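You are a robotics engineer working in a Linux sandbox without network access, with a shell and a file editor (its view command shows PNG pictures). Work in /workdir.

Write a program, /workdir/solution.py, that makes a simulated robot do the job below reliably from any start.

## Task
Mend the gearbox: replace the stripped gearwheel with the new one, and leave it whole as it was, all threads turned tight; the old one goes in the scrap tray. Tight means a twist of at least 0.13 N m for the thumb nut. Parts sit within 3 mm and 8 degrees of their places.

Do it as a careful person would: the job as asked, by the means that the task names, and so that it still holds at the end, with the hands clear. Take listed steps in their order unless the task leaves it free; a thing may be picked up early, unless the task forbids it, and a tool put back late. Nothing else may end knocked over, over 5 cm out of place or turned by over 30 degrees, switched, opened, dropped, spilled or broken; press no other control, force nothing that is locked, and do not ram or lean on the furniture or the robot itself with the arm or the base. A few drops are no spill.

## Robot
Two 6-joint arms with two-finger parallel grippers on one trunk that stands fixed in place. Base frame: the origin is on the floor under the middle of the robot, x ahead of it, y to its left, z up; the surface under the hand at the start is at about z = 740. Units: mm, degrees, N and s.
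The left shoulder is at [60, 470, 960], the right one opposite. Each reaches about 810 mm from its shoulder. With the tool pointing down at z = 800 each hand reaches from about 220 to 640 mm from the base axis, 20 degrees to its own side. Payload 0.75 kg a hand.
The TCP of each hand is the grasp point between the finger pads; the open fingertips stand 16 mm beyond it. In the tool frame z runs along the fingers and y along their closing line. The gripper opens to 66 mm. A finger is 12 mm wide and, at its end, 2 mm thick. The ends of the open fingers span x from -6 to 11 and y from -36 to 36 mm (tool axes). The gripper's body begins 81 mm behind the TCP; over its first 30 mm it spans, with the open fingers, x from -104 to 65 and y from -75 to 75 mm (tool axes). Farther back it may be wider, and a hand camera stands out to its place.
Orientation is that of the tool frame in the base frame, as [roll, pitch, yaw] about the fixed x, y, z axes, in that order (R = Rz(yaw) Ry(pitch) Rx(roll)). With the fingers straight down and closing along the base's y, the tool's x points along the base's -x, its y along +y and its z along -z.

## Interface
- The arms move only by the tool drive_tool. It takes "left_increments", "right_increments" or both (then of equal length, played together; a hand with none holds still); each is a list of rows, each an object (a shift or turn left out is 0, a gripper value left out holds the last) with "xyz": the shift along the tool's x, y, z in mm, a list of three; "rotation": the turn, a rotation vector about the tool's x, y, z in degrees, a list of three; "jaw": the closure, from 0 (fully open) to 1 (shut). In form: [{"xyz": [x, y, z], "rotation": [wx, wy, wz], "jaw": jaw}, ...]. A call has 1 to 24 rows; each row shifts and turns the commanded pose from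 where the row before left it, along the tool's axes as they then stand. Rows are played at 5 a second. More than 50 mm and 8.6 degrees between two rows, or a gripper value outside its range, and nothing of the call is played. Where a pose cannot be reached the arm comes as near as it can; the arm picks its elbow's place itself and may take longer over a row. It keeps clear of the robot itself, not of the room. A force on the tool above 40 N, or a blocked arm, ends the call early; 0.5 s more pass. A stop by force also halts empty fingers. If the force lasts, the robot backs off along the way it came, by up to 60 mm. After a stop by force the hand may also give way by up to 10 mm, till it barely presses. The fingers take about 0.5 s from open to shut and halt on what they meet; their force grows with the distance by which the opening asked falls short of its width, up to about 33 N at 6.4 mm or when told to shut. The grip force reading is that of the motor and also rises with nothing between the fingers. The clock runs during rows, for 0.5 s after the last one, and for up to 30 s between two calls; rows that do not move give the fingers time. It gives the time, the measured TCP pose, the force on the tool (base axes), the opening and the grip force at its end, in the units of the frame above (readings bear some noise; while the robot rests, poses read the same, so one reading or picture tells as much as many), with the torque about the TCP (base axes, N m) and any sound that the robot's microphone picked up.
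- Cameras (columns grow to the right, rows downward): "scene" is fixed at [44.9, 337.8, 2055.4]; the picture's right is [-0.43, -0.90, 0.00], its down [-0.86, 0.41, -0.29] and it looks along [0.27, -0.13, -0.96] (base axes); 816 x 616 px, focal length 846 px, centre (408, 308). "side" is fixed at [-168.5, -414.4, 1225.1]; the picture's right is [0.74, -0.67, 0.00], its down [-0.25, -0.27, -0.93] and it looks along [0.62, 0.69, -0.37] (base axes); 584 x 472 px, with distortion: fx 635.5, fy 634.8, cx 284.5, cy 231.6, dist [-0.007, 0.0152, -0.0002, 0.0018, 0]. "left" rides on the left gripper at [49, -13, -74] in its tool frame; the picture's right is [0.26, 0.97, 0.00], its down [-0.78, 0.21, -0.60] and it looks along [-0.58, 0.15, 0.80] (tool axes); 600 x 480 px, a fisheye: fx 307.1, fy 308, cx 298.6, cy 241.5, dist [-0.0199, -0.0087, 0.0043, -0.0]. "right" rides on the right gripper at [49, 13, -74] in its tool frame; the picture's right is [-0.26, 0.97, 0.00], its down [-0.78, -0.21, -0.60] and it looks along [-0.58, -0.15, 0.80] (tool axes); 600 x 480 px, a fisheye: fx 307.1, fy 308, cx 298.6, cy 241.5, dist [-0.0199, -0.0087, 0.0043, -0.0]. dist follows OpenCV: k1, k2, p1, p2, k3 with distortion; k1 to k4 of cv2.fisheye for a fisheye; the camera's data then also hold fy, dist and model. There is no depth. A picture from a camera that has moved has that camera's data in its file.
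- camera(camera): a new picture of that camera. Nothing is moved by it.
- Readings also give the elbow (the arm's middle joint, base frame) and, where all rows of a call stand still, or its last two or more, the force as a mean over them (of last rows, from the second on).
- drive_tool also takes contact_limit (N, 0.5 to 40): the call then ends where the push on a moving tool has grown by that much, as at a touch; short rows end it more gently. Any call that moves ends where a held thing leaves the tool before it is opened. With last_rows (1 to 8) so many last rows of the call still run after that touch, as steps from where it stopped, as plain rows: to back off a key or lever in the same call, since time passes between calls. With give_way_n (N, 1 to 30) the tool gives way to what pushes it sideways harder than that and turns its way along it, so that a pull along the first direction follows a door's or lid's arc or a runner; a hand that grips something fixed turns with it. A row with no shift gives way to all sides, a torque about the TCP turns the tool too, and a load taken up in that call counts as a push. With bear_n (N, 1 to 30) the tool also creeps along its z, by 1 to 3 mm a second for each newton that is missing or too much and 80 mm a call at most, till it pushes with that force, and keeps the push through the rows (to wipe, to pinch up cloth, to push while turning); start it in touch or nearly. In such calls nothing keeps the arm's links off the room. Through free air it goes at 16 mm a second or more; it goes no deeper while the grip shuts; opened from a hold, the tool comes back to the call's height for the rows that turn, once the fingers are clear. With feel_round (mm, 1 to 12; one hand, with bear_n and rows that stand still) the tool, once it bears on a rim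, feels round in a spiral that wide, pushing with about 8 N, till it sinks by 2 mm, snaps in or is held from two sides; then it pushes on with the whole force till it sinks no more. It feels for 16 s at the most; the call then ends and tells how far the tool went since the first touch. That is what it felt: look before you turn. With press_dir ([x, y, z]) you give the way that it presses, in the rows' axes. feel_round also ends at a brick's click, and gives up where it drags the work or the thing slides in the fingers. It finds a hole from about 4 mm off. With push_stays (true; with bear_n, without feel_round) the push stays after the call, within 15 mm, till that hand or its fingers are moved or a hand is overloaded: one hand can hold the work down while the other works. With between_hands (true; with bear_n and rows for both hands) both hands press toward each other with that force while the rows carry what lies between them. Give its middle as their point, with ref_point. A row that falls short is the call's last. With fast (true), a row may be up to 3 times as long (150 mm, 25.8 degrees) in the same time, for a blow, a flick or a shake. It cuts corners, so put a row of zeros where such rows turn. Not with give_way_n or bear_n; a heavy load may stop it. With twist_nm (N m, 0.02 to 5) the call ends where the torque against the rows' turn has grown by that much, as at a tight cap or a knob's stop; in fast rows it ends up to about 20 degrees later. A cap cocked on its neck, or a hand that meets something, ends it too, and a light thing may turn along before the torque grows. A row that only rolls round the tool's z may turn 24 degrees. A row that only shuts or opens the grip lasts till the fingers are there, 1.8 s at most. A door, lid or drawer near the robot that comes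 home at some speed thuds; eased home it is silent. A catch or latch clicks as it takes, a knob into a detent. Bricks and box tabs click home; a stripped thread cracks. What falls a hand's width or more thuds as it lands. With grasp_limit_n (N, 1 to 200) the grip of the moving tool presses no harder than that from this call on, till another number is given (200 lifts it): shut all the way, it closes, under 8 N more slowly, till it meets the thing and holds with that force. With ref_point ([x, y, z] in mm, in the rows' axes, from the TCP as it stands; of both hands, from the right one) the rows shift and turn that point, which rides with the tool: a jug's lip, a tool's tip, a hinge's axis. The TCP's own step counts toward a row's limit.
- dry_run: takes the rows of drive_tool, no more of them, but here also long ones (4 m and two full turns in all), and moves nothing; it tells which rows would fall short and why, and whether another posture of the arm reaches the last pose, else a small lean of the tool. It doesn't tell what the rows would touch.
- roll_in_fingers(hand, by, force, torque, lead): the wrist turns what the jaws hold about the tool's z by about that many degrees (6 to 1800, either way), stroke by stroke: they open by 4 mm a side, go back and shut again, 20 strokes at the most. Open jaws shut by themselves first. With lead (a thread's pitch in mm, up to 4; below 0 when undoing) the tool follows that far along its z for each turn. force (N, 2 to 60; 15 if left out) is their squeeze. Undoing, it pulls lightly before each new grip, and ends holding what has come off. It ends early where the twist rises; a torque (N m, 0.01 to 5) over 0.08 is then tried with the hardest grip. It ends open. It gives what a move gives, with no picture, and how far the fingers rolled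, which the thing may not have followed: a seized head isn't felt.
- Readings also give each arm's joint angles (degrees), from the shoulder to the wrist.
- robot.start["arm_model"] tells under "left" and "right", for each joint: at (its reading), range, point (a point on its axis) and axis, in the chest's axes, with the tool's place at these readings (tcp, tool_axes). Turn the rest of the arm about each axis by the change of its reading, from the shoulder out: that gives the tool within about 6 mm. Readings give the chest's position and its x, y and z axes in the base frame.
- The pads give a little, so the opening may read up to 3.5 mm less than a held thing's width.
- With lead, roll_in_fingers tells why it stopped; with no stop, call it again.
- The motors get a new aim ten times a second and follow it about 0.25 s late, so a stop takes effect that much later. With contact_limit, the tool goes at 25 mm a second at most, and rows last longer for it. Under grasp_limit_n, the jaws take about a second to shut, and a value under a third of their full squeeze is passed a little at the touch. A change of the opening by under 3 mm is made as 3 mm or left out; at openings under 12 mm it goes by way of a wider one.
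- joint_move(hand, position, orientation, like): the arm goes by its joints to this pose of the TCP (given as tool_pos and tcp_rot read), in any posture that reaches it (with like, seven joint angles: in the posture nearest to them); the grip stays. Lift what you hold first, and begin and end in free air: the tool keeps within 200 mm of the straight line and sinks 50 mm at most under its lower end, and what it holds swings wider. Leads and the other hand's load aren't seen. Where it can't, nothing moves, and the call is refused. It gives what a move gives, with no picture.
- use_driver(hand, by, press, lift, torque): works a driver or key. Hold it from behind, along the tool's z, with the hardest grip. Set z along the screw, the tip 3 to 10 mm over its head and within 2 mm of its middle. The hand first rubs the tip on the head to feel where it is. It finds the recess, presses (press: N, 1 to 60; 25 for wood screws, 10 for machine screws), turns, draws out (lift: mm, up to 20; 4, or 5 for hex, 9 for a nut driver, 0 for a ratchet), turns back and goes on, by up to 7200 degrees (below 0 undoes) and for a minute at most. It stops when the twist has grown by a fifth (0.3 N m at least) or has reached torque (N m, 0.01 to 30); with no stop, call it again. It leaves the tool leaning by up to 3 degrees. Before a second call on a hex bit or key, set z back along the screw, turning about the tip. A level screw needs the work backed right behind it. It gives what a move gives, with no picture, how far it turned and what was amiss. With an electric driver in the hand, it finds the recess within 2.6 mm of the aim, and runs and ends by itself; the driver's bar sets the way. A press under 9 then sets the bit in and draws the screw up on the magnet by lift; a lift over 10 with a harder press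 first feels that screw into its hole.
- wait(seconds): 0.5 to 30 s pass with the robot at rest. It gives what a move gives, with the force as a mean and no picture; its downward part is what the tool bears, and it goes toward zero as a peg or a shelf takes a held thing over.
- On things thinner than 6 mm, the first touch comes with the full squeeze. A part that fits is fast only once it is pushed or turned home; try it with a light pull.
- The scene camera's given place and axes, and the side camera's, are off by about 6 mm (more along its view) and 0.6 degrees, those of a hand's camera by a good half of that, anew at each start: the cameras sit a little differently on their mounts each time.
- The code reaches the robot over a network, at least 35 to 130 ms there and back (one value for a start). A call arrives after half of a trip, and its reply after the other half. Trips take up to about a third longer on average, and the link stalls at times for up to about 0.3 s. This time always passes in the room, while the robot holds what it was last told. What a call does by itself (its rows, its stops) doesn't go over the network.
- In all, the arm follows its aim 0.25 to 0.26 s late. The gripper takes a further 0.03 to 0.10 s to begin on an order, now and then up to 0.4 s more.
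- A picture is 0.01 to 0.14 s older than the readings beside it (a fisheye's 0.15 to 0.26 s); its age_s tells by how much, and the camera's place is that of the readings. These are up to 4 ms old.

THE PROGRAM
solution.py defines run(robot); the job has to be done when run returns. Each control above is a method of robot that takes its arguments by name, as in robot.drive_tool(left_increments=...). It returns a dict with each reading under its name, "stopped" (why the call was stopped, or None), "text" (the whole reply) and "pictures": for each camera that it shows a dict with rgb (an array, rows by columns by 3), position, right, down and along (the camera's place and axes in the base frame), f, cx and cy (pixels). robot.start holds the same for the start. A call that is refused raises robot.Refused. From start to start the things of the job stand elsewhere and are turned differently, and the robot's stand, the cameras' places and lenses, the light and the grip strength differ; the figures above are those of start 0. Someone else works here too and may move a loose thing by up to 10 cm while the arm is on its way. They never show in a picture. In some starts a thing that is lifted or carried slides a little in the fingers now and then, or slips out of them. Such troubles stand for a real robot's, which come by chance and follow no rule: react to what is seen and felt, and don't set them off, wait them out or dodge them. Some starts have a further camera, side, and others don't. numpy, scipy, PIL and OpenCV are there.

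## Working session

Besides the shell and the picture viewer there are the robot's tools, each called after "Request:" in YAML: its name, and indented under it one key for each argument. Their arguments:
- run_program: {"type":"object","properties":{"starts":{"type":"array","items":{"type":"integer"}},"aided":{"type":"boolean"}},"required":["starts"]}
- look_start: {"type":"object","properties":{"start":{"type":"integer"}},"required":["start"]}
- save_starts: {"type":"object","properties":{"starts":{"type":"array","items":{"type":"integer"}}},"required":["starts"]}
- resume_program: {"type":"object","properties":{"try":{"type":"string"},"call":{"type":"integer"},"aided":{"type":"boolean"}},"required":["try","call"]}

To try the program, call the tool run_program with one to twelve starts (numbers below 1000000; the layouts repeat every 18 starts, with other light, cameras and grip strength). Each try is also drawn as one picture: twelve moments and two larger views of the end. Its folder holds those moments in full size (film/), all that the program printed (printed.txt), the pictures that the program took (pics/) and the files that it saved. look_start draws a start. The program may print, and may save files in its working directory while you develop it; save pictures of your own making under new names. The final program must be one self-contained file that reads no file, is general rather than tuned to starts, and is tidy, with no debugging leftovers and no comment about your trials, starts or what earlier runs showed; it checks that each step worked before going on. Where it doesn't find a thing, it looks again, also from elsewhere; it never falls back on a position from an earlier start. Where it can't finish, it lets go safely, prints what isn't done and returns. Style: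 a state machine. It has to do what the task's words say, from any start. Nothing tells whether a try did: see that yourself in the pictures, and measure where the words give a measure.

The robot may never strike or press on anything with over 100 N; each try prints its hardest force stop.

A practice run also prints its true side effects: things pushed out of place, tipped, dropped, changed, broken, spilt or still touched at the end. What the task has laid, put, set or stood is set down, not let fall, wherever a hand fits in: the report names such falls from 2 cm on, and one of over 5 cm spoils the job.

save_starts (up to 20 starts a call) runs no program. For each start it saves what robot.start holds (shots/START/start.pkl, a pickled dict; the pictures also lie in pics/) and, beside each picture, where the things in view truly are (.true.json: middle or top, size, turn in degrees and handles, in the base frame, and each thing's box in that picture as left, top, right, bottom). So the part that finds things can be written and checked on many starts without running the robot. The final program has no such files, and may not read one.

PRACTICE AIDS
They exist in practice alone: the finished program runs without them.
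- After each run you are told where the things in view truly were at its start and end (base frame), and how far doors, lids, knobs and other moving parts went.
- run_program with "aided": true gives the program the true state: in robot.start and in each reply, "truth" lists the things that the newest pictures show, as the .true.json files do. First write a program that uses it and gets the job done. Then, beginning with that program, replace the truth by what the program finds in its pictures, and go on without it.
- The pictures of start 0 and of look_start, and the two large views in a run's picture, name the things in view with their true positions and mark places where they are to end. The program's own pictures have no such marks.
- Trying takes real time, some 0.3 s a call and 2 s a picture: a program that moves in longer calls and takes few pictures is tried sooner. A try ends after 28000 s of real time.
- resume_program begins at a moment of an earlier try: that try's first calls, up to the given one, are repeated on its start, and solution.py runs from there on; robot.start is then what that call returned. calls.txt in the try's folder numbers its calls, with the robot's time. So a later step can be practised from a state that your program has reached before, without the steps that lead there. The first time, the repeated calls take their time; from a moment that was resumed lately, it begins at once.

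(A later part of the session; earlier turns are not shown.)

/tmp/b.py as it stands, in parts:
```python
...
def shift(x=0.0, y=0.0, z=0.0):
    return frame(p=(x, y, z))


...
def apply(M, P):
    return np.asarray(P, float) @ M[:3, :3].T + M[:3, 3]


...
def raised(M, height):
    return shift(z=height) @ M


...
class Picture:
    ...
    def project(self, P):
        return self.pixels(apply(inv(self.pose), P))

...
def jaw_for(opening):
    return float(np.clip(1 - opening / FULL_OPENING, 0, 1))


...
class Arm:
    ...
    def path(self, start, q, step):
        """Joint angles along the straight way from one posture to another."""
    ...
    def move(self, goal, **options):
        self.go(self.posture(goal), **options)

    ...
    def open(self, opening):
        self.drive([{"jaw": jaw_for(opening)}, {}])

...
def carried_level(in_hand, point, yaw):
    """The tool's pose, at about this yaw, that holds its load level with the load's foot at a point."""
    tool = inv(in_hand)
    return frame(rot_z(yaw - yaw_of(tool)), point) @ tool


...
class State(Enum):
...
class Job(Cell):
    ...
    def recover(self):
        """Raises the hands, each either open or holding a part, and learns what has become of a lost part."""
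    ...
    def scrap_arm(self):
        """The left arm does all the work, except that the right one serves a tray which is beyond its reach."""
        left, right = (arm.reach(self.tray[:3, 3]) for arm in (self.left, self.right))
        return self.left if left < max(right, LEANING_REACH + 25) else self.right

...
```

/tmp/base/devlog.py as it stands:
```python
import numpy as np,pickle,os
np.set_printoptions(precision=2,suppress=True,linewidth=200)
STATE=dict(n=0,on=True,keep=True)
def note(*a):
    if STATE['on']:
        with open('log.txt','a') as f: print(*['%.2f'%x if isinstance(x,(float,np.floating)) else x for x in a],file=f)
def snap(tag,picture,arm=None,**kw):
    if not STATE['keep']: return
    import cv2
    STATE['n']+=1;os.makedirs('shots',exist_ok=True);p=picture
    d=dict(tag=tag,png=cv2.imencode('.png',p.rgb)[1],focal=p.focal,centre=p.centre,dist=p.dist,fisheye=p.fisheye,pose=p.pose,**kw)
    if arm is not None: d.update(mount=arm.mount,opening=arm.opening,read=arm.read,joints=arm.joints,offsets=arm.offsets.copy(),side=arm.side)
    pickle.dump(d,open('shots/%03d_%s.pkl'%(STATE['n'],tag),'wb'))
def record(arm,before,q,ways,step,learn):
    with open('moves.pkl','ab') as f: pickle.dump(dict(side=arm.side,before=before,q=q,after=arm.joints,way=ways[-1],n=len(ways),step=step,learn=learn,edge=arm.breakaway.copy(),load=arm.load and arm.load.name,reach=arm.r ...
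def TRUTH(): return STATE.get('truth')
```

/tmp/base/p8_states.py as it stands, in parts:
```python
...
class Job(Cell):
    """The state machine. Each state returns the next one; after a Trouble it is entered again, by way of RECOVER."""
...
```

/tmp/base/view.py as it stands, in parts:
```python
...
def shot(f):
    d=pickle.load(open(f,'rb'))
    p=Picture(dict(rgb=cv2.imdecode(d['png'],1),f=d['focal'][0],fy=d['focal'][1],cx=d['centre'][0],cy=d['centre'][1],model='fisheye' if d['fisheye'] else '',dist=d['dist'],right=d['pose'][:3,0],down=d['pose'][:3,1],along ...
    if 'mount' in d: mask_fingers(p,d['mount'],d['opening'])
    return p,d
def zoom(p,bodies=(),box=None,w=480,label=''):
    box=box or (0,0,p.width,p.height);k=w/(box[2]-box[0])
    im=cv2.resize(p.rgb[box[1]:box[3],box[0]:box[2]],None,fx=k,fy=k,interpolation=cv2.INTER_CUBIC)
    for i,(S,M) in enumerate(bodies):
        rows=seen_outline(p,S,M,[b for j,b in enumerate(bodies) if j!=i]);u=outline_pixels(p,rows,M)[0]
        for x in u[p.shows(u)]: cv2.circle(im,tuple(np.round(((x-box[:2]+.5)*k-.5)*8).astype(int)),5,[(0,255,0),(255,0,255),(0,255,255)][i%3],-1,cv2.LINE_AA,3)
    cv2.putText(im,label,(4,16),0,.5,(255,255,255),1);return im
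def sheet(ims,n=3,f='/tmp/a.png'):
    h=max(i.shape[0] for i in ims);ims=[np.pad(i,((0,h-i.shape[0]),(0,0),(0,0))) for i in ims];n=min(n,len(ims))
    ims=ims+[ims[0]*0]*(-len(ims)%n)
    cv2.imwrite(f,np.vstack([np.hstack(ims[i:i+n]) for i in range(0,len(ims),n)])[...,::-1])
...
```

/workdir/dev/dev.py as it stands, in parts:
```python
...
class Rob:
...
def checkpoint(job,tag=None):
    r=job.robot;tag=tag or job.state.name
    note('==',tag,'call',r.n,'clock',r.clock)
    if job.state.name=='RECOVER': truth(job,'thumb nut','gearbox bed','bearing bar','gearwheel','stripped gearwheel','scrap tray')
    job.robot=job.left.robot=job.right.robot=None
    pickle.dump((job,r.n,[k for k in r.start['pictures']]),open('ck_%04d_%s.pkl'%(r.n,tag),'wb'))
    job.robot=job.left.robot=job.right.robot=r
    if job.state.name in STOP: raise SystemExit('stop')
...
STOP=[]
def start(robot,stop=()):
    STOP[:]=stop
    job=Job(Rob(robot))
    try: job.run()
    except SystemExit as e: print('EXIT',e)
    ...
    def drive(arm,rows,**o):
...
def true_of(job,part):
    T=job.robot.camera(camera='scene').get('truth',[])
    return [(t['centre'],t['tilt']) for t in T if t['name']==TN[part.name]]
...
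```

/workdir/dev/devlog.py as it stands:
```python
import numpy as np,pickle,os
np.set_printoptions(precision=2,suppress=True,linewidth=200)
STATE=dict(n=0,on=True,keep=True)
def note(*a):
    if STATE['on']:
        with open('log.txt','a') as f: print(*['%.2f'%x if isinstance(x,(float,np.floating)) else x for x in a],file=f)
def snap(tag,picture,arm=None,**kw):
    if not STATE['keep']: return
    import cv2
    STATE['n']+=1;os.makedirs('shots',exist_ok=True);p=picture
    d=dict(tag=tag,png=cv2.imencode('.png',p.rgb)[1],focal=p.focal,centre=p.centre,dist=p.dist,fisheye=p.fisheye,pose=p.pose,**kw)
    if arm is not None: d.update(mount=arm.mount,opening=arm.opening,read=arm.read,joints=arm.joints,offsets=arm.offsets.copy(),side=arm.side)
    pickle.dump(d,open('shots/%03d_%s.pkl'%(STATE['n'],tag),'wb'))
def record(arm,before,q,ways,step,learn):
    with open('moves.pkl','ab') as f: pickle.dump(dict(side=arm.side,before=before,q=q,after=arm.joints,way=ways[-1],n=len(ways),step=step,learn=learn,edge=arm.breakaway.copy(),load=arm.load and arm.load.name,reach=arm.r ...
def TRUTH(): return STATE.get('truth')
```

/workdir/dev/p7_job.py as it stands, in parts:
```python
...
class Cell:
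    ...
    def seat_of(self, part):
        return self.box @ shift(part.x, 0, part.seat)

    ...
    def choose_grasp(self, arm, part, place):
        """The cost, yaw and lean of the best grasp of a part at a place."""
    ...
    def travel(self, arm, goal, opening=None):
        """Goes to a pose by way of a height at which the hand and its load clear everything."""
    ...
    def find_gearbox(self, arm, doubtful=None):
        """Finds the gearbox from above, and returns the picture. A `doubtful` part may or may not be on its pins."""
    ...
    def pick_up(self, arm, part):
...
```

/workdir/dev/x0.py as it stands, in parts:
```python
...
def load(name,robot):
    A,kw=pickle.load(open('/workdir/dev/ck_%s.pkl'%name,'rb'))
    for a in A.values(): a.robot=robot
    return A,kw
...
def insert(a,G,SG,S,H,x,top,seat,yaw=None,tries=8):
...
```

```bash
cd /workdir/runs; grep -a -v -E "^ +(fix|score)|parking|holes" 065_start15/log.txt | awk '/DROP.*757/{f=1} f' | awk '/RESULT/{g=1} g' | sed -e 's/array//g' -e "s/('thumb.*//" | cut -c1-230 | head -90
```

```text
RESULT [([457.0, 507.0, 748.0], 0)]
== REMOVE_BAR call 686 clock 1184.60
   spot new gearwheel 0.86 [ 0.93 -0.92 -0.19  0.36  0.18  4.61]
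   grasp cost 0.00 0 [0]
   closer 0.87 [-0.23 -0.2   0.87  0.09  0.57  0.  ]
   closer 0.79 [ 0.31 -1.01 -0.7   0.13 -0.09 -0.  ]
   grasp new gearwheel 5.08 0 [-0.15 -0.04 -0.32 -0.02 -1.34  0.42]
   held 0.74 chg [-0.19 -0.17 -0.07 -0.34  0.1   0.01] at [-1.14 -0.14 16.22] 48.60
   held 0.74 chg [-0.01 -0.05 -0.03  0.15 -0.04 -0.  ] at [-1.14 -0.19 16.19] 48.60
   held 0.72 chg [-0.16  0.    0.25  0.36 -0.23 -0.01] at [-1.3  -0.19 16.44] 48.60
   held 0.70 chg [-0.44 -0.17 -1.09  1.87 -0.84 -0.04] at [-1.74 -0.36 15.35] 48.40
   held 0.67 chg [-0.24  0.06  0.29 -0.25 -0.54 -0.01] at [-1.98 -0.3  15.64] 48.40
PROBE 0 (np.float64(2.4602621487917418), ([-0.77,  0.64, -1.07, -0.95,  0.23, -0.05])) -18.92
   held 0.65 chg [ 1.6   0.03 -4.95  0.32 -1.87 -0.05] at [-0.38 -0.27 10.69] 48.20
   seated 0.19
   height new gearwheel 0.09 0.72
== REMOVE_BAR call 725 clock 1243.90
   spot bearing bar 0.87 [ -0.38   2.1    0.09   1.52  -0.27 179.84]
   spot left thumb nut 0.89 [-105.3    15.66    2.74   -0.     -0.15  180.  ]
   spot right thumb nut 0.89 [   5.96    5.29   -2.05   -0.29   -1.19 -180.  ]
   grasp cost 8.80 0 [9]
   closer 0.85 [ 0.01 -1.48  0.27  0.36 -0.06 -0.05]
   closer 0.83 [-0.06 -0.27 -0.01  0.1  -0.35 -0.01]
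   grasp bearing bar -6.63 0 [ 0.96 -0.33  0.18  0.31 -0.11 -0.25]
   held 0.81 chg [ 0.16  0.05  0.08 -0.38 -0.13 -0.32] at [ 1.87  0.08 17.16] 21.10
   held 0.79 chg [-0.   -0.    0.03 -0.12 -0.08  0.03] at [ 1.87  0.07 17.19] 21.10
   held 0.82 chg [ 0.06 -0.32 -0.55  0.94  0.65 -0.17] at [ 1.93 -0.24 16.64] 21.10
   held 0.80 chg [ 0.2  -0.04 -0.13  0.23 -0.13  0.02] at [ 2.13 -0.28 16.51] 21.10
   held 0.49 chg [-3.14 -0.31 -4.65 -0.71 -5.93  0.95] at [-1.   -0.59 11.87] 21.20
PROBE 0 (np.float64(2.912766560776319), ([ 1.75,  2.2 , -1.15, -0.54, -0.24, -0.65])) -2.01
   weak 0.23
   held 0.44 chg [ 0.23  0.15 -0.96 -0.35  0.19 -0.23] at [-0.78 -0.45 10.91] 21.10
TROUBLE the bearing bar sits askew in the fingers
== RECOVER call 759 clock 1296.50
  TRUE [('gearbox bed', [309.0, 61.0, 799.0], -85.0, 0), ('gearwheel', [310.0, 45.0, 817.0], 94.0, 0), ('bearing bar', [335.0, 64.0, 842.0], -91.0, 10), 
== REMOVE_BAR call 763 clock 1302.30
   find box 0.85
   held 0.44 chg [-3.55  0.43 -3.23 -0.23 -1.72 -0.64] at [-4.55 -0.16  8.64] 21.10
   held 0.47 chg [-0.57  0.13 -4.87 -0.26 -1.64 -0.49] at [-1.58 -0.47  7.  ] 21.10
  !! 786 1338.20 stopped in row 6 (left hand): the force on the tool passed its limit at 42 N (the readings are from after the stop); the commanded pose is now the measured one []
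TROUBLE the left arm was stopped: stopped in row 6 (left hand): the force on the tool passed its limit at 42 N (the readings are from after the stop); the commanded pose is now the measured one
== RECOVER call 787 clock 1339.00
  TRUE [('gearbox bed', [309.0, 61.0, 799.0], -85.0, 0), ('gearwheel', [310.0, 45.0, 817.0], 94.0, 0), ('bearing bar', [303.0, 506.0, 745.0], 11.0, 0), 
== REMOVE_BAR call 791 clock 1344.00
   find box 0.85
   held 0.84 chg [ 3.8   0.13  7.39  0.2  -0.39 -0.56] at [ 2.22 -0.34 14.38] 21.10
   held 0.81 chg [-0.49  0.02  0.39  0.48 -0.12  0.08] at [ 1.73 -0.32 14.77] 21.10
   held 0.83 chg [ 0.01 -0.04 -0.    0.37 -0.01  0.04] at [ 1.74 -0.35 14.77] 21.10
   held 0.71 chg [ -1.84   0.05  -0.23   0.25 -10.26   1.32] at [-0.1  -0.31 14.54] 21.20
PROBE 0 (np.float64(2.150745044358189), ([ 1.92,  1.33, -1.74, -0.41,  0.44, -1.14])) -1.00
   weak 0.20
   held 0.82 chg [ 0.08 -0.02 -0.27  0.93 -6.91  0.09] at [-0.02 -0.33 14.27] 21.10
TROUBLE the bearing bar sits askew in the fingers
== RECOVER call 813 clock 1377.90
  TRUE [('gearbox bed', [301.0, 63.0, 799.0], -79.0, 0), ('gearwheel', [304.0, 46.0, 817.0], 100.0, 0), ('bearing bar', [327.0, 64.0, 848.0], -85.0, 6), 
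== REMOVE_BAR call 817 clock 1383.50
   find box 0.83
   held 0.80 chg [-0.37  0.2  -0.09 -1.1   0.37 -0.79] at [-0.39 -0.12 14.18] 21.10
TROUBLE there is no free place for the bearing bar
== RECOVER call 833 clock 1407.80
  TRUE [('gearbox bed', [301.0, 63.0, 799.0], -79.0, 0), ('gearwheel', [304.0, 46.0, 817.0], 100.0, 0), ('bearing bar', [348.0, 448.0, 1032.0], 0.0, 25), 
== REMOVE_BAR call 836 clock 1410.10
   find box 0.91
   held 0.80 chg [ 0.04  0.03 -0.06 -0.18  0.06 -0.23] at [-0.36 -0.09 14.11] 21.10
   held 0.82 chg [ 0.24 -0.08  0.23  0.41 -0.48  0.36] at [-0.12 -0.17 14.34] 21.10
   set down bearing bar 7.68 0 14.34 [ 4.63 -1.31  4.35 -0.24  1.37 -0.1 ]
   spot bearing bar 0.84 [-4.5  -7.21 -2.46 -0.05  1.23 -1.  ]
   spot left thumb nut 0.86 [ -6.82  -8.04   4.38   1.08  -0.5  179.99]
   spot right thumb nut 0.93 [  -6.55  -12.12    3.13   -0.52   -1.   -180.  ]
   grasp cost 8.48 0 [8]
   closer 0.86 [ 1.39  3.66  2.33 -0.07  1.21  0.58]
   closer 0.85 [ 0.99  0.81  0.18  0.22 -0.26 -0.01]
   grasp bearing bar 6.17 0 [-0.03 -0.69 -0.98 -0.31 -0.77 -0.21]
   held 0.83 chg [-0.56  0.02 -0.01 -0.3  -0.2  -0.15] at [ 0.56  0.06 15.99] 21.10
   held 0.82 chg [ 0.01 -0.01  0.04  0.09 -0.01  0.01] at [ 0.57  0.05 16.02] 21.10
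   held 0.83 chg [ 0.51 -0.33 -0.97  0.5   0.67 -0.22] at [ 1.08 -0.27 15.06] 21.10
   held 0.82 chg [-0.42  0.    0.54  0.99 -0.72  0.1 ] at [ 0.65 -0.27 15.6 ] 21.10
   held 0.52 chg [ 0.58 -0.08 -3.58 -1.44  1.69  0.28] at [ 1.23 -0.35 12.02] 21.10
PROBE 0 (np.float64(3.5746949623568725), ([-2.03, -0.27, -0.97, -0.93, -0.29, -0.26])) -2.09
   weak 0.48
TROUBLE the gearbox is not where it was
== RECOVER call 889 clock 1491.70
  TRUE [('gearbox bed', [309.0, 64.0, 802.0], -78.0, 6), ('gearwheel', [314.0, 48.0, 820.0], 101.0, 6), ('bearing bar', [318.0, 66.0, 852.0], -82.0, 6), 
== REMOVE_BAR call 893 clock 1497.40
   find box 0.73
   held 0.61 chg [ 5.07 -0.14  1.32 -0.27  4.04  0.77] at [ 6.29 -0.49 13.34] 21.10
TROUBLE there is no free place for the bearing bar
== RECOVER call 908 clock 1518.90
  TRUE [('gearbox bed', [305.0, 63.0, 799.0], -76.0, 0), ('gearwheel', [310.0, 46.0, 817.0], 103.0, 0), ('bearing bar', [367.0, 453.0, 1022.0], 0.0, 6), 
== REMOVE_BAR call 911 clock 1521.30
```

```bash
cd /workdir/dev; cat > t46.py <<'EOF'
from view import *
ims=[]
for s in (0,6,8,12,16):
    fs=[]
    for f in sorted(glob.glob('/workdir/runs/065_start%d/shots/*_fallen.pkl'%s)):
        d=pickle.load(open(f,'rb'));T=[t for t in d['T'] or [] if t['name']=='gearwheel']
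        if d['name']=='new gearwheel' and T and 819<T[0]['centre'][2]<826: fs.append(f)
    for f in fs[0:5:2][:2]+fs[6:7]:
        p,d=shot(f);T=[t for t in d['T'] if t['name']=='gearwheel'][0];u=p.project(np.array(T['centre']));x,y=np.clip(u,(100,80),(500,400)).astype(int)
        ims.append(zoom(p,(),(x-100,y-80,x+100,y+80),300,label='%d %s'%(s,f.split('/')[-1][:3])))
sheet(ims,5)
EOF
timeout 200 python t46.py
```

```text
(no output)
```

View /tmp/a.png

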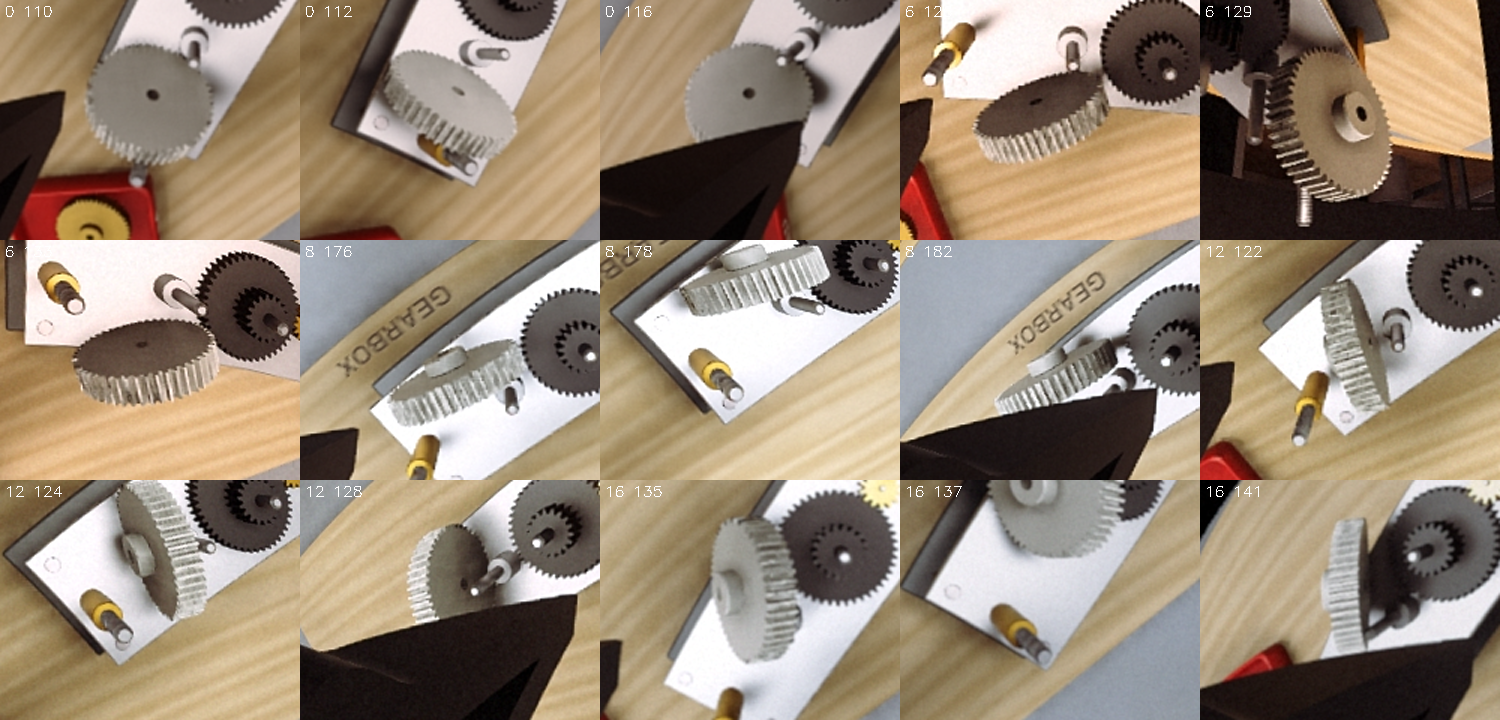

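```bash
cd /workdir/dev; cat >> dev.py <<'EOF'
def olds(robot,count,seed=0):
    STOP[:]=['SCRAP_GEAR'];job=Job(Rob(robot));rng=np.random.default_rng(int(abs(robot.start['left_tool_pos'][0]*10))+seed)
    try: job.run()
    except SystemExit: pass
    part=job.old_gear;A=job.scrap_arm();done=0;box=job.box
    for k in range(count*3):
        STOP[:]=[]
        try:
            job.pick_up(A,part);job.find_gearbox(A)
            seat=job.seat_of(part)
            goal=raised(A.pose,0);P=apply(job.box,(part.x+rng.normal(0,2),rng.normal(0,2),part.guide_top+rng.uniform(10,45)))
            _,yaw,lean=job.choose_grasp(A,part,seat)
            goal=carried_level(part.in_hand,P,yaw);job.travel(A,goal)
            A.drive([{'jaw':jaw_for(part.width+8)},{},{},{}]);A.move(raised(A.pose,30));A.drive([{'jaw':1.0},{},{}])
        except Trouble as t:
            note('TROUBLE before drop',t);print('before drop:',t);job.recover();return
        job.checkpoint('D%d'%k);n=job.robot.n
        before=true_of(job,part);note('DROP',part.name,A.side,before)
        if before and before[0][0][2]==817 and before[0][1]==0:
            job.recover();continue
        job.troubles.clear();job.state=State.RECOVER;job.step=State.SCRAP_GEAR;STOP[:]=['FIT_GEAR'];ok=False
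        try: job.run()
        except SystemExit: ok=True
        after=true_of(job,part);note('RESULT',after)
        print(k,A.side,before,'->',after,job.robot.n-n,'calls','' if ok else 'LOST')
        done+=1
        if not ok or done>=count: return
        part.pose=job.tray@shift(0,0,TRAY_FLOOR);part.fallen=True
EOF
cat > /workdir/solution.py <<'EOF'
import sys;sys.path.insert(0,'/workdir/dev')
import dev
def run(robot): dev.olds(robot,3,2)
EOF
python -c "import dev"
```

```text
(no output)
```

Request:
run_program:
  starts: [0,2,5,7,9,11,14,17]
  aided: true

```text
start 0: the program ran to its end; ended at 463 s after 250 calls; force stops 0; side effects: none; picture: runs/066_start0/film.png
truly, at the start (base frame, mm): gearbox bed middle [357.0, 122.0, 799.0], turned -65.0 degrees; idler gear middle [350.0, 137.0, 809.0], turned -65.0 degrees; gearwheel middle [414.0, 327.0, 757.0], turned 135.0 degrees; bearing bar middle [357.0, 122.0, 831.0], turned -65.0 degrees; thumb nut middle [330.0, 178.0, 843.0], turned -65.0 degrees; thumb nut middle [383.0, 66.0, 843.0], turned -65.0 degrees; stripped gearwheel middle [364.0, 106.0, 817.0], turned -65.0 degrees; scrap top [445.0, -42.0, 753.0], turned 149.0 degrees; scrap tray middle [445.0, -42.0, 760.0], turned 149.0 degrees; gearbox work board middle [388.0, 107.0, 744.0], turned -81.0 degrees; blue club t-shirt middle [514.0, -415.0, 775.0], its own corners (two of the hem, then the upper outer ends) [[539.0, -474.0, 741.0], [491.0, -424.0, 741.0], [525.0, -309.0, 741.0], [553.0, -390.0, 741.0]], the middle of its top edge [536.0, -399.0, 817.0], 17% lying open
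truly, at the end (base frame, mm): gearbox bed middle [356.0, 121.0, 799.0], turned -65.0 degrees; idler gear middle [349.0, 137.0, 809.0], turned -66.0 degrees; gearwheel middle [414.0, 327.0, 757.0], turned 136.0 degrees; bearing bar middle [360.0, 468.0, 745.0], turned 1.0 degrees; thumb nut middle [481.0, 410.0, 747.0], turned -121.0 degrees; thumb nut middle [524.0, 318.0, 747.0], turned -109.0 degrees; stripped gearwheel middle [440.0, -29.0, 761.0], turned -81.0 degrees; scrap top [445.0, -42.0, 753.0], turned 149.0 degrees; scrap tray middle [445.0, -42.0, 760.0], turned 149.0 degrees; gearbox work board middle [389.0, 107.0, 744.0], turned -81.0 degrees; blue club t-shirt middle [514.0, -415.0, 775.0], its own corners (two of the hem, then the upper outer ends) [[539.0, -474.0, 741.0], [491.0, -424.0, 741.0], [525.0, -309.0, 741.0], [553.0, -390.0, 741.0]], the middle of its top edge [536.0, -399.0, 817.0], 17% lying open; gearbox leaflet middle [704.0, 207.0, 873.0], turned -97.0 degrees
0 left [([571.0, 135.0, 748.0], 180)] -> [([440.0, -29.0, 761.0], 180)] 40 calls 
before drop: the left arm does not find the stripped gearwheel within its reach

start 2: the program ran to its end; ended at 2220 s after 880 calls; force stops 0; side effects: gb stripped was dropped, not set down; picture: runs/066_start2/film.png
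truly, at the start (base frame, mm): gearbox bed middle [351.0, 24.0, 799.0], turned -75.0 degrees; idler gear middle [346.0, 41.0, 809.0], turned -75.0 degrees; gearwheel middle [490.0, 141.0, 757.0], turned -158.0 degrees; bearing bar middle [351.0, 24.0, 831.0], turned -75.0 degrees; thumb nut middle [334.0, 84.0, 843.0], turned -75.0 degrees; thumb nut middle [367.0, -35.0, 843.0], turned -75.0 degrees; stripped gearwheel middle [355.0, 8.0, 817.0], turned -75.0 degrees; scrap top [417.0, -156.0, 753.0], turned -91.0 degrees; scrap tray middle [417.0, -156.0, 760.0], turned -91.0 degrees; gearbox work board middle [381.0, 13.0, 744.0], turned -91.0 degrees
truly, at the end (base frame, mm): gearbox bed middle [330.0, 64.0, 799.0], turned -75.0 degrees; idler gear middle [326.0, 81.0, 809.0], turned -75.0 degrees; gearwheel middle [490.0, 141.0, 757.0], turned -158.0 degrees; bearing bar middle [370.0, 409.0, 745.0], turned -10.0 degrees; thumb nut middle [424.0, 304.0, 747.0], turned -84.0 degrees; thumb nut middle [296.0, 315.0, 747.0], turned -74.0 degrees; stripped gearwheel middle [191.0, -35.0, 765.0], turned -134.0 degrees; scrap top [417.0, -156.0, 753.0], turned -91.0 degrees; blue club t-shirt middle [464.0, -465.0, 775.0], its own corners (two of the hem, then the upper outer ends) [[488.0, -525.0, 741.0], [441.0, -474.0, 741.0], [475.0, -359.0, 741.0], [503.0, -440.0, 741.0]], the middle of its top edge [486.0, -449.0, 817.0], 17% lying open; scrap tray middle [417.0, -156.0, 760.0], turned -91.0 degrees; tape measure middle [650.0, 554.0, 773.0], turned -115.0 degrees
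While putting the stripped gearwheel in the scrap tray: the right arm does not find the stripped gearwheel within its reach.
While fetching a part with the other arm: the left arm does not find the stripped gearwheel within its reach.
While putting the stripped gearwheel in the scrap tray: the right arm does not find the stripped gearwheel within its reach.
While fetching a part with the other arm: the left arm does not find the stripped gearwheel within its reach.
While putting the stripped gearwheel in the scrap tray: the right arm does not find the stripped gearwheel within its reach.
While fetching a part with the other arm: the left arm does not find the stripped gearwheel within its reach.
While putting the stripped gearwheel in the scrap tray: the right arm does not find the stripped gearwheel within its reach.
While fetching a part with the other arm: the left arm does not find the stripped gearwheel within its reach.
While putting the stripped gearwheel in the scrap tray: the right arm does not find the stripped gearwheel within its reach.
While fetching a part with the other arm: the left arm does not find the stripped gearwheel within its reach.
Not done: putting the stripped gearwheel in the scrap tray; fitting the new gearwheel; fitting the bearing bar; screwing the thumb nuts tight; checking the mended gearbox; putting the gearbox back.
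0 right [([191.0, -35.0, 765.0], 90)] -> [([191.0, -35.0, 765.0], 90)] 651 calls LOST

start 5: the program ran to its end; ended at 759 s after 407 calls; force stops 0; side effects: none; picture: runs/066_start5/film.png
truly, at the start (base frame, mm): gearbox bed middle [422.0, 58.0, 799.0], turned -128.0 degrees; idler gear middle [433.0, 71.0, 809.0], turned -128.0 degrees; gearwheel middle [489.0, 256.0, 757.0], turned -156.0 degrees; bearing bar middle [422.0, 58.0, 831.0], turned -128.0 degrees; thumb nut middle [460.0, 107.0, 843.0], turned -128.0 degrees; thumb nut middle [385.0, 9.0, 843.0], turned -128.0 degrees; stripped gearwheel middle [412.0, 44.0, 817.0], turned -128.0 degrees; scrap top [472.0, -118.0, 753.0], turned -108.0 degrees; gearbox work board middle [402.0, 26.0, 744.0], turned -90.0 degrees; scrap tray middle [472.0, -118.0, 760.0], turned -108.0 degrees; gearbox leaflet middle [653.0, 168.0, 873.0], turned -90.0 degrees
truly, at the end (base frame, mm): gearbox bed middle [411.0, 70.0, 799.0], turned -127.0 degrees; idler gear middle [421.0, 83.0, 809.0], turned -127.0 degrees; gearwheel middle [489.0, 255.0, 757.0], turned -156.0 degrees; bearing bar middle [363.0, 398.0, 745.0], turned -12.0 degrees; thumb nut middle [469.0, 340.0, 747.0], turned 101.0 degrees; thumb nut middle [485.0, 411.0, 747.0], turned 166.0 degrees; stripped gearwheel middle [477.0, -143.0, 761.0], turned -130.0 degrees; scrap top [502.0, -127.0, 753.0], turned -101.0 degrees; scrap tray middle [502.0, -127.0, 760.0], turned -101.0 degrees; gearbox work board middle [402.0, 26.0, 744.0], turned -90.0 degrees; blue club t-shirt middle [464.0, -465.0, 775.0], its own corners (two of the hem, then the upper outer ends) [[489.0, -525.0, 741.0], [441.0, -474.0, 741.0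], [475.0, -359.0, 741.0], [503.0, -440.0, 741.0]], the middle of its top edge [486.0, -449.0, 817.0], 17% lying open; gearbox leaflet middle [653.0, 168.0, 873.0], turned -90.0 degrees; tape measure middle [650.0, 554.0, 773.0], turned -115.0 degrees
While putting the stripped gearwheel in the scrap tray: the right arm does not find the stripped gearwheel within its reach.
0 right [([398.0, 55.0, 837.0], 18)] -> [([469.0, -118.0, 761.0], 0)] 77 calls 
1 right [([222.0, 97.0, 748.0], 180)] -> [([445.0, -146.0, 761.0], 180)] 47 calls 
before drop: the fingers have missed the stripped gearwheel

start 7: the program ran to its end; ended at 518 s after 282 calls; force stops 0; side effects: none; picture: runs/066_start7/film.png
truly, at the start (base frame, mm): gearbox bed middle [347.0, 99.0, 799.0], turned -55.0 degrees; idler gear middle [337.0, 112.0, 809.0], turned -55.0 degrees; gearwheel middle [501.0, 230.0, 757.0], turned -21.0 degrees; bearing bar middle [347.0, 99.0, 831.0], turned -55.0 degrees; thumb nut middle [311.0, 149.0, 843.0], turned -55.0 degrees; thumb nut middle [383.0, 48.0, 843.0], turned -55.0 degrees; stripped gearwheel middle [357.0, 85.0, 817.0], turned -55.0 degrees; scrap top [341.0, -84.0, 753.0], turned 92.0 degrees; scrap tray middle [341.0, -84.0, 760.0], turned 92.0 degrees; gearbox work board middle [352.0, 70.0, 744.0], turned -101.0 degrees; gearbox leaflet middle [696.0, 15.0, 873.0], turned -96.0 degrees
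truly, at the end (base frame, mm): gearbox bed middle [347.0, 101.0, 799.0], turned -54.0 degrees; idler gear middle [337.0, 115.0, 809.0], turned -54.0 degrees; gearwheel middle [501.0, 229.0, 757.0], turned -21.0 degrees; bearing bar middle [370.0, 425.0, 745.0], turned -8.0 degrees; thumb nut middle [461.0, 343.0, 747.0], turned -151.0 degrees; thumb nut middle [493.0, 406.0, 747.0], turned -123.0 degrees; stripped gearwheel middle [310.0, 151.0, 855.0], turned -3.0 degrees; scrap top [341.0, -84.0, 753.0], turned 92.0 degrees; gearbox work board middle [352.0, 70.0, 744.0], turned -101.0 degrees; blue club t-shirt middle [464.0, -465.0, 775.0], its own corners (two of the hem, then the upper outer ends) [[488.0, -525.0, 741.0], [441.0, -474.0, 741.0], [475.0, -359.0, 741.0], [503.0, -440.0, 741.0]], the middle of its top edge [486.0, -449.0, 817.0], 17% lying open; scrap tray middle [341.0, -84.0, 760.0], turned 92.0 degrees
0 left [([409.0, 20.0, 758.0], 173)] -> [([336.0, -73.0, 761.0], 180)] 43 calls 
!! 276 stopped in row 9 (left hand): the held thing left the tool; the commanded pose is now the  []
before drop: the left arm was stopped: stopped in row 9 (left hand): the held thing left the tool; the commanded pose is now the measured one

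start 9: the program ran to its end; ended at 804 s after 411 calls; force stops 0; side effects: none; picture: runs/066_start9/film.png
truly, at the start (base frame, mm): gearbox bed middle [402.0, 69.0, 799.0], turned -81.0 degrees; idler gear middle [400.0, 86.0, 809.0], turned -81.0 degrees; gearwheel middle [550.0, 230.0, 757.0], turned 35.0 degrees; bearing bar middle [402.0, 69.0, 831.0], turned -81.0 degrees; thumb nut middle [393.0, 130.0, 843.0], turned -81.0 degrees; thumb nut middle [411.0, 8.0, 843.0], turned -81.0 degrees; stripped gearwheel middle [405.0, 52.0, 817.0], turned -81.0 degrees; scrap top [457.0, -85.0, 753.0], turned -96.0 degrees; scrap tray middle [457.0, -85.0, 760.0], turned -96.0 degrees; gearbox work board middle [434.0, 86.0, 744.0], turned -96.0 degrees; blue club t-shirt middle [514.0, -415.0, 775.0], its own corners (two of the hem, then the upper outer ends) [[538.0, -475.0, 741.0], [491.0, -424.0, 741.0], [525.0, -309.0, 741.0], [553.0, -390.0, 741.0]], the middle of its top edge [536.0, -399.0, 817.0], 17% lying open
truly, at the end (base frame, mm): gearbox bed middle [370.0, 85.0, 799.0], turned -94.0 degrees; idler gear middle [371.0, 102.0, 809.0], turned -95.0 degrees; gearwheel middle [550.0, 230.0, 757.0], turned 35.0 degrees; bearing bar middle [371.0, 439.0, 745.0], turned -5.0 degrees; thumb nut middle [501.0, 419.0, 747.0], turned -75.0 degrees; thumb nut middle [490.0, 491.0, 747.0], turned -86.0 degrees; stripped gearwheel middle [459.0, -84.0, 761.0], turned -14.0 degrees; scrap top [460.0, -85.0, 753.0], turned -95.0 degrees; scrap tray middle [460.0, -85.0, 760.0], turned -95.0 degrees; gearbox work board middle [433.0, 87.0, 744.0], turned -96.0 degrees; gearbox leaflet middle [724.0, 116.0, 873.0], turned -82.0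 degrees; blue club t-shirt middle [514.0, -415.0, 775.0], its own corners (two of the hem, then the upper outer ends) [[538.0, -475.0, 741.0], [491.0, -424.0, 741.0], [525.0, -309.0, 741.0], [553.0, -390.0, 741.0]], the middle of its top edge [536.0, -399.0, 817.0], 17% lying open
0 right [([255.0, 55.0, 748.0], 0)] -> [([454.0, -86.0, 761.0], 0)] 35 calls 
1 right [([359.0, 53.0, 822.0], 48)] -> [([458.0, -91.0, 761.0], 0)] 36 calls 
While putting the stripped gearwheel in the scrap tray: the fingers have missed the stripped gearwheel.
2 right [([358.0, 56.0, 823.0], 53)] -> [([459.0, -84.0, 761.0], 0)] 63 calls

start 11: the program ran to its end; ended at 2054 s after 782 calls; force stops 0; side effects: gb stripped on the floor; gb stripped was dropped, not set down; picture: runs/066_start11/film.png
truly, at the start (base frame, mm): gearbox bed middle [407.0, 74.0, 799.0], turned -104.0 degrees; idler gear middle [411.0, 91.0, 809.0], turned -104.0 degrees; gearwheel middle [510.0, 122.0, 757.0], turned -79.0 degrees; bearing bar middle [406.0, 74.0, 831.0], turned -104.0 degrees; thumb nut middle [422.0, 134.0, 843.0], turned -104.0 degrees; thumb nut middle [391.0, 14.0, 843.0], turned -104.0 degrees; stripped gearwheel middle [402.0, 58.0, 817.0], turned -104.0 degrees; scrap top [459.0, -111.0, 753.0], turned -93.0 degrees; scrap tray middle [459.0, -111.0, 760.0], turned -93.0 degrees; gearbox work board middle [428.0, 59.0, 744.0], turned -93.0 degrees; blue club t-shirt middle [514.0, -415.0, 775.0], its own corners (two of the hem, then the upper outer ends) [[538.0, -475.0, 741.0], [491.0, -424.0, 741.0], [525.0, -309.0, 741.0], [553.0, -390.0, 741.0]], the middle of its top edge [536.0, -399.0, 817.0], 17% lying open
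truly, at the end (base frame, mm): gearbox bed middle [382.0, 80.0, 799.0], turned -106.0 degrees; idler gear middle [386.0, 97.0, 809.0], turned -106.0 degrees; gearwheel middle [510.0, 122.0, 757.0], turned -79.0 degrees; bearing bar middle [358.0, 425.0, 745.0], turned -7.0 degrees; thumb nut middle [486.0, 402.0, 747.0], turned -118.0 degrees; thumb nut middle [504.0, 339.0, 747.0], turned 166.0 degrees; stripped gearwheel middle [304.0, -6.0, 8.0], turned -1.0 degrees; scrap top [460.0, -115.0, 753.0], turned -95.0 degrees; blue club t-shirt middle [514.0, -415.0, 775.0], its own corners (two of the hem, then the upper outer ends) [[538.0, -475.0, 741.0], [491.0, -424.0, 741.0], [525.0, -309.0, 741.0], [553.0, -390.0, 741.0]], the middle of its top edge [536.0, -399.0, 817.0], 17% lying open
0 right [([561.0, -37.0, 749.0], 173)] -> [([461.0, -113.0, 761.0], 180)] 39 calls 
While putting the stripped gearwheel in the scrap tray: the right arm does not find the stripped gearwheel within its reach.
While fetching a part with the other arm: the left arm does not find the stripped gearwheel within its reach.
While putting the stripped gearwheel in the scrap tray: the right arm does not find the stripped gearwheel within its reach.
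While fetching a part with the other arm: the left arm does not find the stripped gearwheel within its reach.
While putting the stripped gearwheel in the scrap tray: the right arm does not find the stripped gearwheel within its reach.
While fetching a part with the other arm: the left arm does not find the stripped gearwheel within its reach.
While putting the stripped gearwheel in the scrap tray: the right arm does not find the stripped gearwheel within its reach.
While fetching a part with the other arm: the left arm does not find the stripped gearwheel within its reach.
While putting the stripped gearwheel in the scrap tray: the right arm does not find the stripped gearwheel within its reach.
While fetching a part with the other arm: the left arm does not find the stripped gearwheel within its reach.
Not done: putting the stripped gearwheel in the scrap tray; fitting the new gearwheel; fitting the bearing bar; screwing the thumb nuts tight; checking the mended gearbox; putting the gearbox back.
1 right [([304.0, -6.0, 8.0], 0)] -> [([304.0, -6.0, 8.0], 0)] 476 calls LOST

start 14: the program ran to its end; ended at 457 s after 269 calls; force stops 0; side effects: none; picture: runs/066_start14/film.png
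truly, at the start (base frame, mm): gearbox bed middle [368.0, 118.0, 799.0], turned -82.0 degrees; idler gear middle [366.0, 135.0, 809.0], turned -82.0 degrees; gearwheel middle [478.0, 288.0, 757.0], turned 34.0 degrees; bearing bar middle [368.0, 118.0, 831.0], turned -82.0 degrees; thumb nut middle [360.0, 180.0, 843.0], turned -82.0 degrees; thumb nut middle [376.0, 57.0, 843.0], turned -82.0 degrees; stripped gearwheel middle [370.0, 102.0, 817.0], turned -82.0 degrees; scrap top [500.0, -20.0, 753.0], turned -113.0 degrees; gearbox work board middle [416.0, 57.0, 744.0], turned -88.0 degrees; scrap tray middle [500.0, -20.0, 760.0], turned -113.0 degrees
truly, at the end (base frame, mm): gearbox bed middle [364.0, 115.0, 799.0], turned -80.0 degrees; idler gear middle [361.0, 132.0, 809.0], turned -80.0 degrees; gearwheel middle [478.0, 287.0, 757.0], turned 34.0 degrees; bearing bar middle [391.0, 468.0, 745.0], turned 0.0 degrees; thumb nut middle [315.0, 352.0, 747.0], turned -88.0 degrees; thumb nut middle [406.0, 345.0, 747.0], turned -81.0 degrees; stripped gearwheel middle [491.0, -9.0, 761.0], turned -50.0 degrees; scrap top [501.0, -18.0, 753.0], turned -113.0 degrees; scrap tray middle [501.0, -18.0, 760.0], turned -113.0 degrees; gearbox work board middle [416.0, 57.0, 744.0], turned -88.0 degrees; gearbox leaflet middle [801.0, 23.0, 873.0], turned -84.0 degrees; blue club t-shirt middle [564.0, -465.0, 775.0], its own corners (two of the hem, then the upper outer ends) [[589.0, -524.0, 741.0], [541.0, -474.0, 741.0], [575.0, -359.0, 741.0], [603.0, -440.0, 741.0]], the middle of its top edge [586.0, -449.0, 817.0], 17% lying open
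1 left [([368.0, 96.0, 837.0], 23)] -> [([491.0, -9.0, 761.0], 0)] 34 calls 
before drop: the left arm does not find the stripped gearwheel within its reach

start 17: the program ran to its end; ended at 530 s after 273 calls; force stops 0; side effects: none; picture: runs/066_start17/film.png
truly, at the start (base frame, mm): gearbox bed middle [326.0, 200.0, 799.0], turned -86.0 degrees; idler gear middle [325.0, 217.0, 809.0], turned -86.0 degrees; gearwheel middle [436.0, 254.0, 757.0], turned -82.0 degrees; bearing bar middle [326.0, 200.0, 831.0], turned -86.0 degrees; thumb nut middle [322.0, 262.0, 843.0], turned -86.0 degrees; thumb nut middle [330.0, 138.0, 843.0], turned -86.0 degrees; stripped gearwheel middle [327.0, 183.0, 817.0], turned -86.0 degrees; scrap top [457.0, -46.0, 753.0], turned -12.0 degrees; gearbox work board middle [395.0, 67.0, 744.0], turned -88.0 degrees; scrap tray middle [457.0, -46.0, 760.0], turned -12.0 degrees; gearbox leaflet middle [684.0, 144.0, 873.0], turned -101.0 degrees
truly, at the end (base frame, mm): gearbox bed middle [325.0, 199.0, 799.0], turned -88.0 degrees; idler gear middle [324.0, 217.0, 809.0], turned -88.0 degrees; gearwheel middle [437.0, 254.0, 757.0], turned -82.0 degrees; bearing bar middle [355.0, 459.0, 745.0], turned -2.0 degrees; thumb nut middle [493.0, 398.0, 747.0], turned 173.0 degrees; thumb nut middle [510.0, 469.0, 747.0], turned 1.0 degrees; stripped gearwheel middle [448.0, -39.0, 761.0], turned -37.0 degrees; scrap top [457.0, -46.0, 753.0], turned -12.0 degrees; scrap tray middle [457.0, -46.0, 760.0], turned -12.0 degrees; gearbox work board middle [395.0, 66.0, 744.0], turned -88.0 degrees; blue club t-shirt middle [464.0, -465.0, 775.0], its own corners (two of the hem, then the upper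 outer ends) [[488.0, -525.0, 741.0], [441.0, -474.0, 741.0], [475.0, -359.0, 741.0], [503.0, -440.0, 741.0]], the middle of its top edge [486.0, -449.0, 817.0], 17% lying open; gearbox leaflet middle [684.0, 144.0, 873.0], turned -101.0 degrees
0 left [([583.0, 275.0, 748.0], 0)] -> [([448.0, -39.0, 761.0], 0)] 51 calls 
before drop: the left arm does not find the stripped gearwheel within its reach
```

```bash
cd /workdir/dev; python build.py; cp ../solution.py cand_067.py; mkdir -p old/v067; cp p?_*.py old/v067/; diff cand_060.py cand_067.py
```

```text
/workdir/solution.py 2114 lines
929a930,935
> def on_studs(picture, solids, seat):
>     """Likely (pose, merit) pairs of the bar, should it hang aslant on one stud or lie on the tips of both."""
>     return [locate(picture, solids, seat @ frame(turn((roll, slope, 0)), (0, 0, z)), (4, 4, 3, 8, 3, 3), (), 20)
>             for roll, slope, z in ((0, 10, 14), (0, -10, 14), (0, 0, 24), (24, 0, 21), (-24, 0, 21))]
> 
> 
1151a1158,1162
>     def over_pins(self, part):
>         """Whether a part lies so near its seat that a pin may be in one of its holes."""
>         off = gap(self.seat_of(part), self.place_of(part))
>         return norm(off[:2]) < (15 if part.round else 70) and off[2] > -8
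> 
1402a1414
>             fits += on_studs(picture, part.solids, self.seat_of(part))
1508,1510c1520,1521
<         start, from_pins = arm.pose, part.mounted
<         height = 12 + from_pins * (part.guide_top - part.seat - part.rise)
<         part.pose = self.place_of(part)
---
>         start, mounted, from_pins, part.pose = arm.pose, part.mounted, self.over_pins(part), self.place_of(part)
>         height = 12 + from_pins * (part.guide_top - part.seat - part.rise * mounted)
1516,1517c1527,1528
<             body, score = best_fit(locate(picture, self.gearbox(), guess, SEEN_BEFORE, self.load_of(arm), 10)
<                                    for guess in (self.box, arm.pose @ inv(start) @ self.box))
---
>             body, _ = best_fit(locate(picture, self.gearbox(), guess, SEEN_BEFORE, self.load_of(arm), 10)
>                                for guess in (self.box, arm.pose @ inv(start) @ self.box))
1519c1530,1531
<             if gap(start, arm.pose)[2] - risen * (score > GOOD_FIT) < 0.35 * height:
---
>             if gap(start, arm.pose)[2] - risen < height - 12:
>                 self.failed_grasps.append(start)
1521c1533
<                 part.mounted = True
---
>                 part.mounted = mounted
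1553a1566,1567
>         if cost(yaw, lean, angle) > 2 * OUT_OF_REACH:
>             raise Trouble(f"the hand cannot get at the {part.name}")
1561c1575,1578
<         """Grips a part and lifts it. A bar that lies close to the gearbox may be taken nearer one of its ends."""
---
>         """Grips a part and lifts it. A bar that lies close to the gearbox may be taken nearer one of its ends.
> 
>         One that hangs aslant on a stud is best taken by its lower end; lifted elsewhere, it jams.
>         """
1562a1580
>         slope = place[2, 0] * self.over_pins(part)
1565c1583
<         cost, yaw, lean, off_centre = min(choices, key=lambda choice: choice[0] + 0.2 * abs(choice[3]))
---
>         cost, yaw, lean, off_centre = min(choices, key=lambda c: c[0] + 0.2 * abs(c[3]) + 20 * slope * c[3])
1598c1616
<         if gap(goal, arm.pose)[2] > 5:
---
>         if gap(goal, arm.pose)[2] > (11 if part.fallen else 5):
1619a1638
>             self.table.barred[:] = False
1711a1731
>         """Learns whether a part that was let go over its pins is on them. A bar that is not quite down may hang aslant."""
1714d1733
<         part.mounted = score > GOOD_FIT - 0.15
1715a1735,1739
>         if part.round:
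>             part.mounted = score > GOOD_FIT - 0.15
>         else:
>             part.mounted = part.in_place and score > GOOD_FIT + 0.08
>             part.fallen = not part.mounted
```

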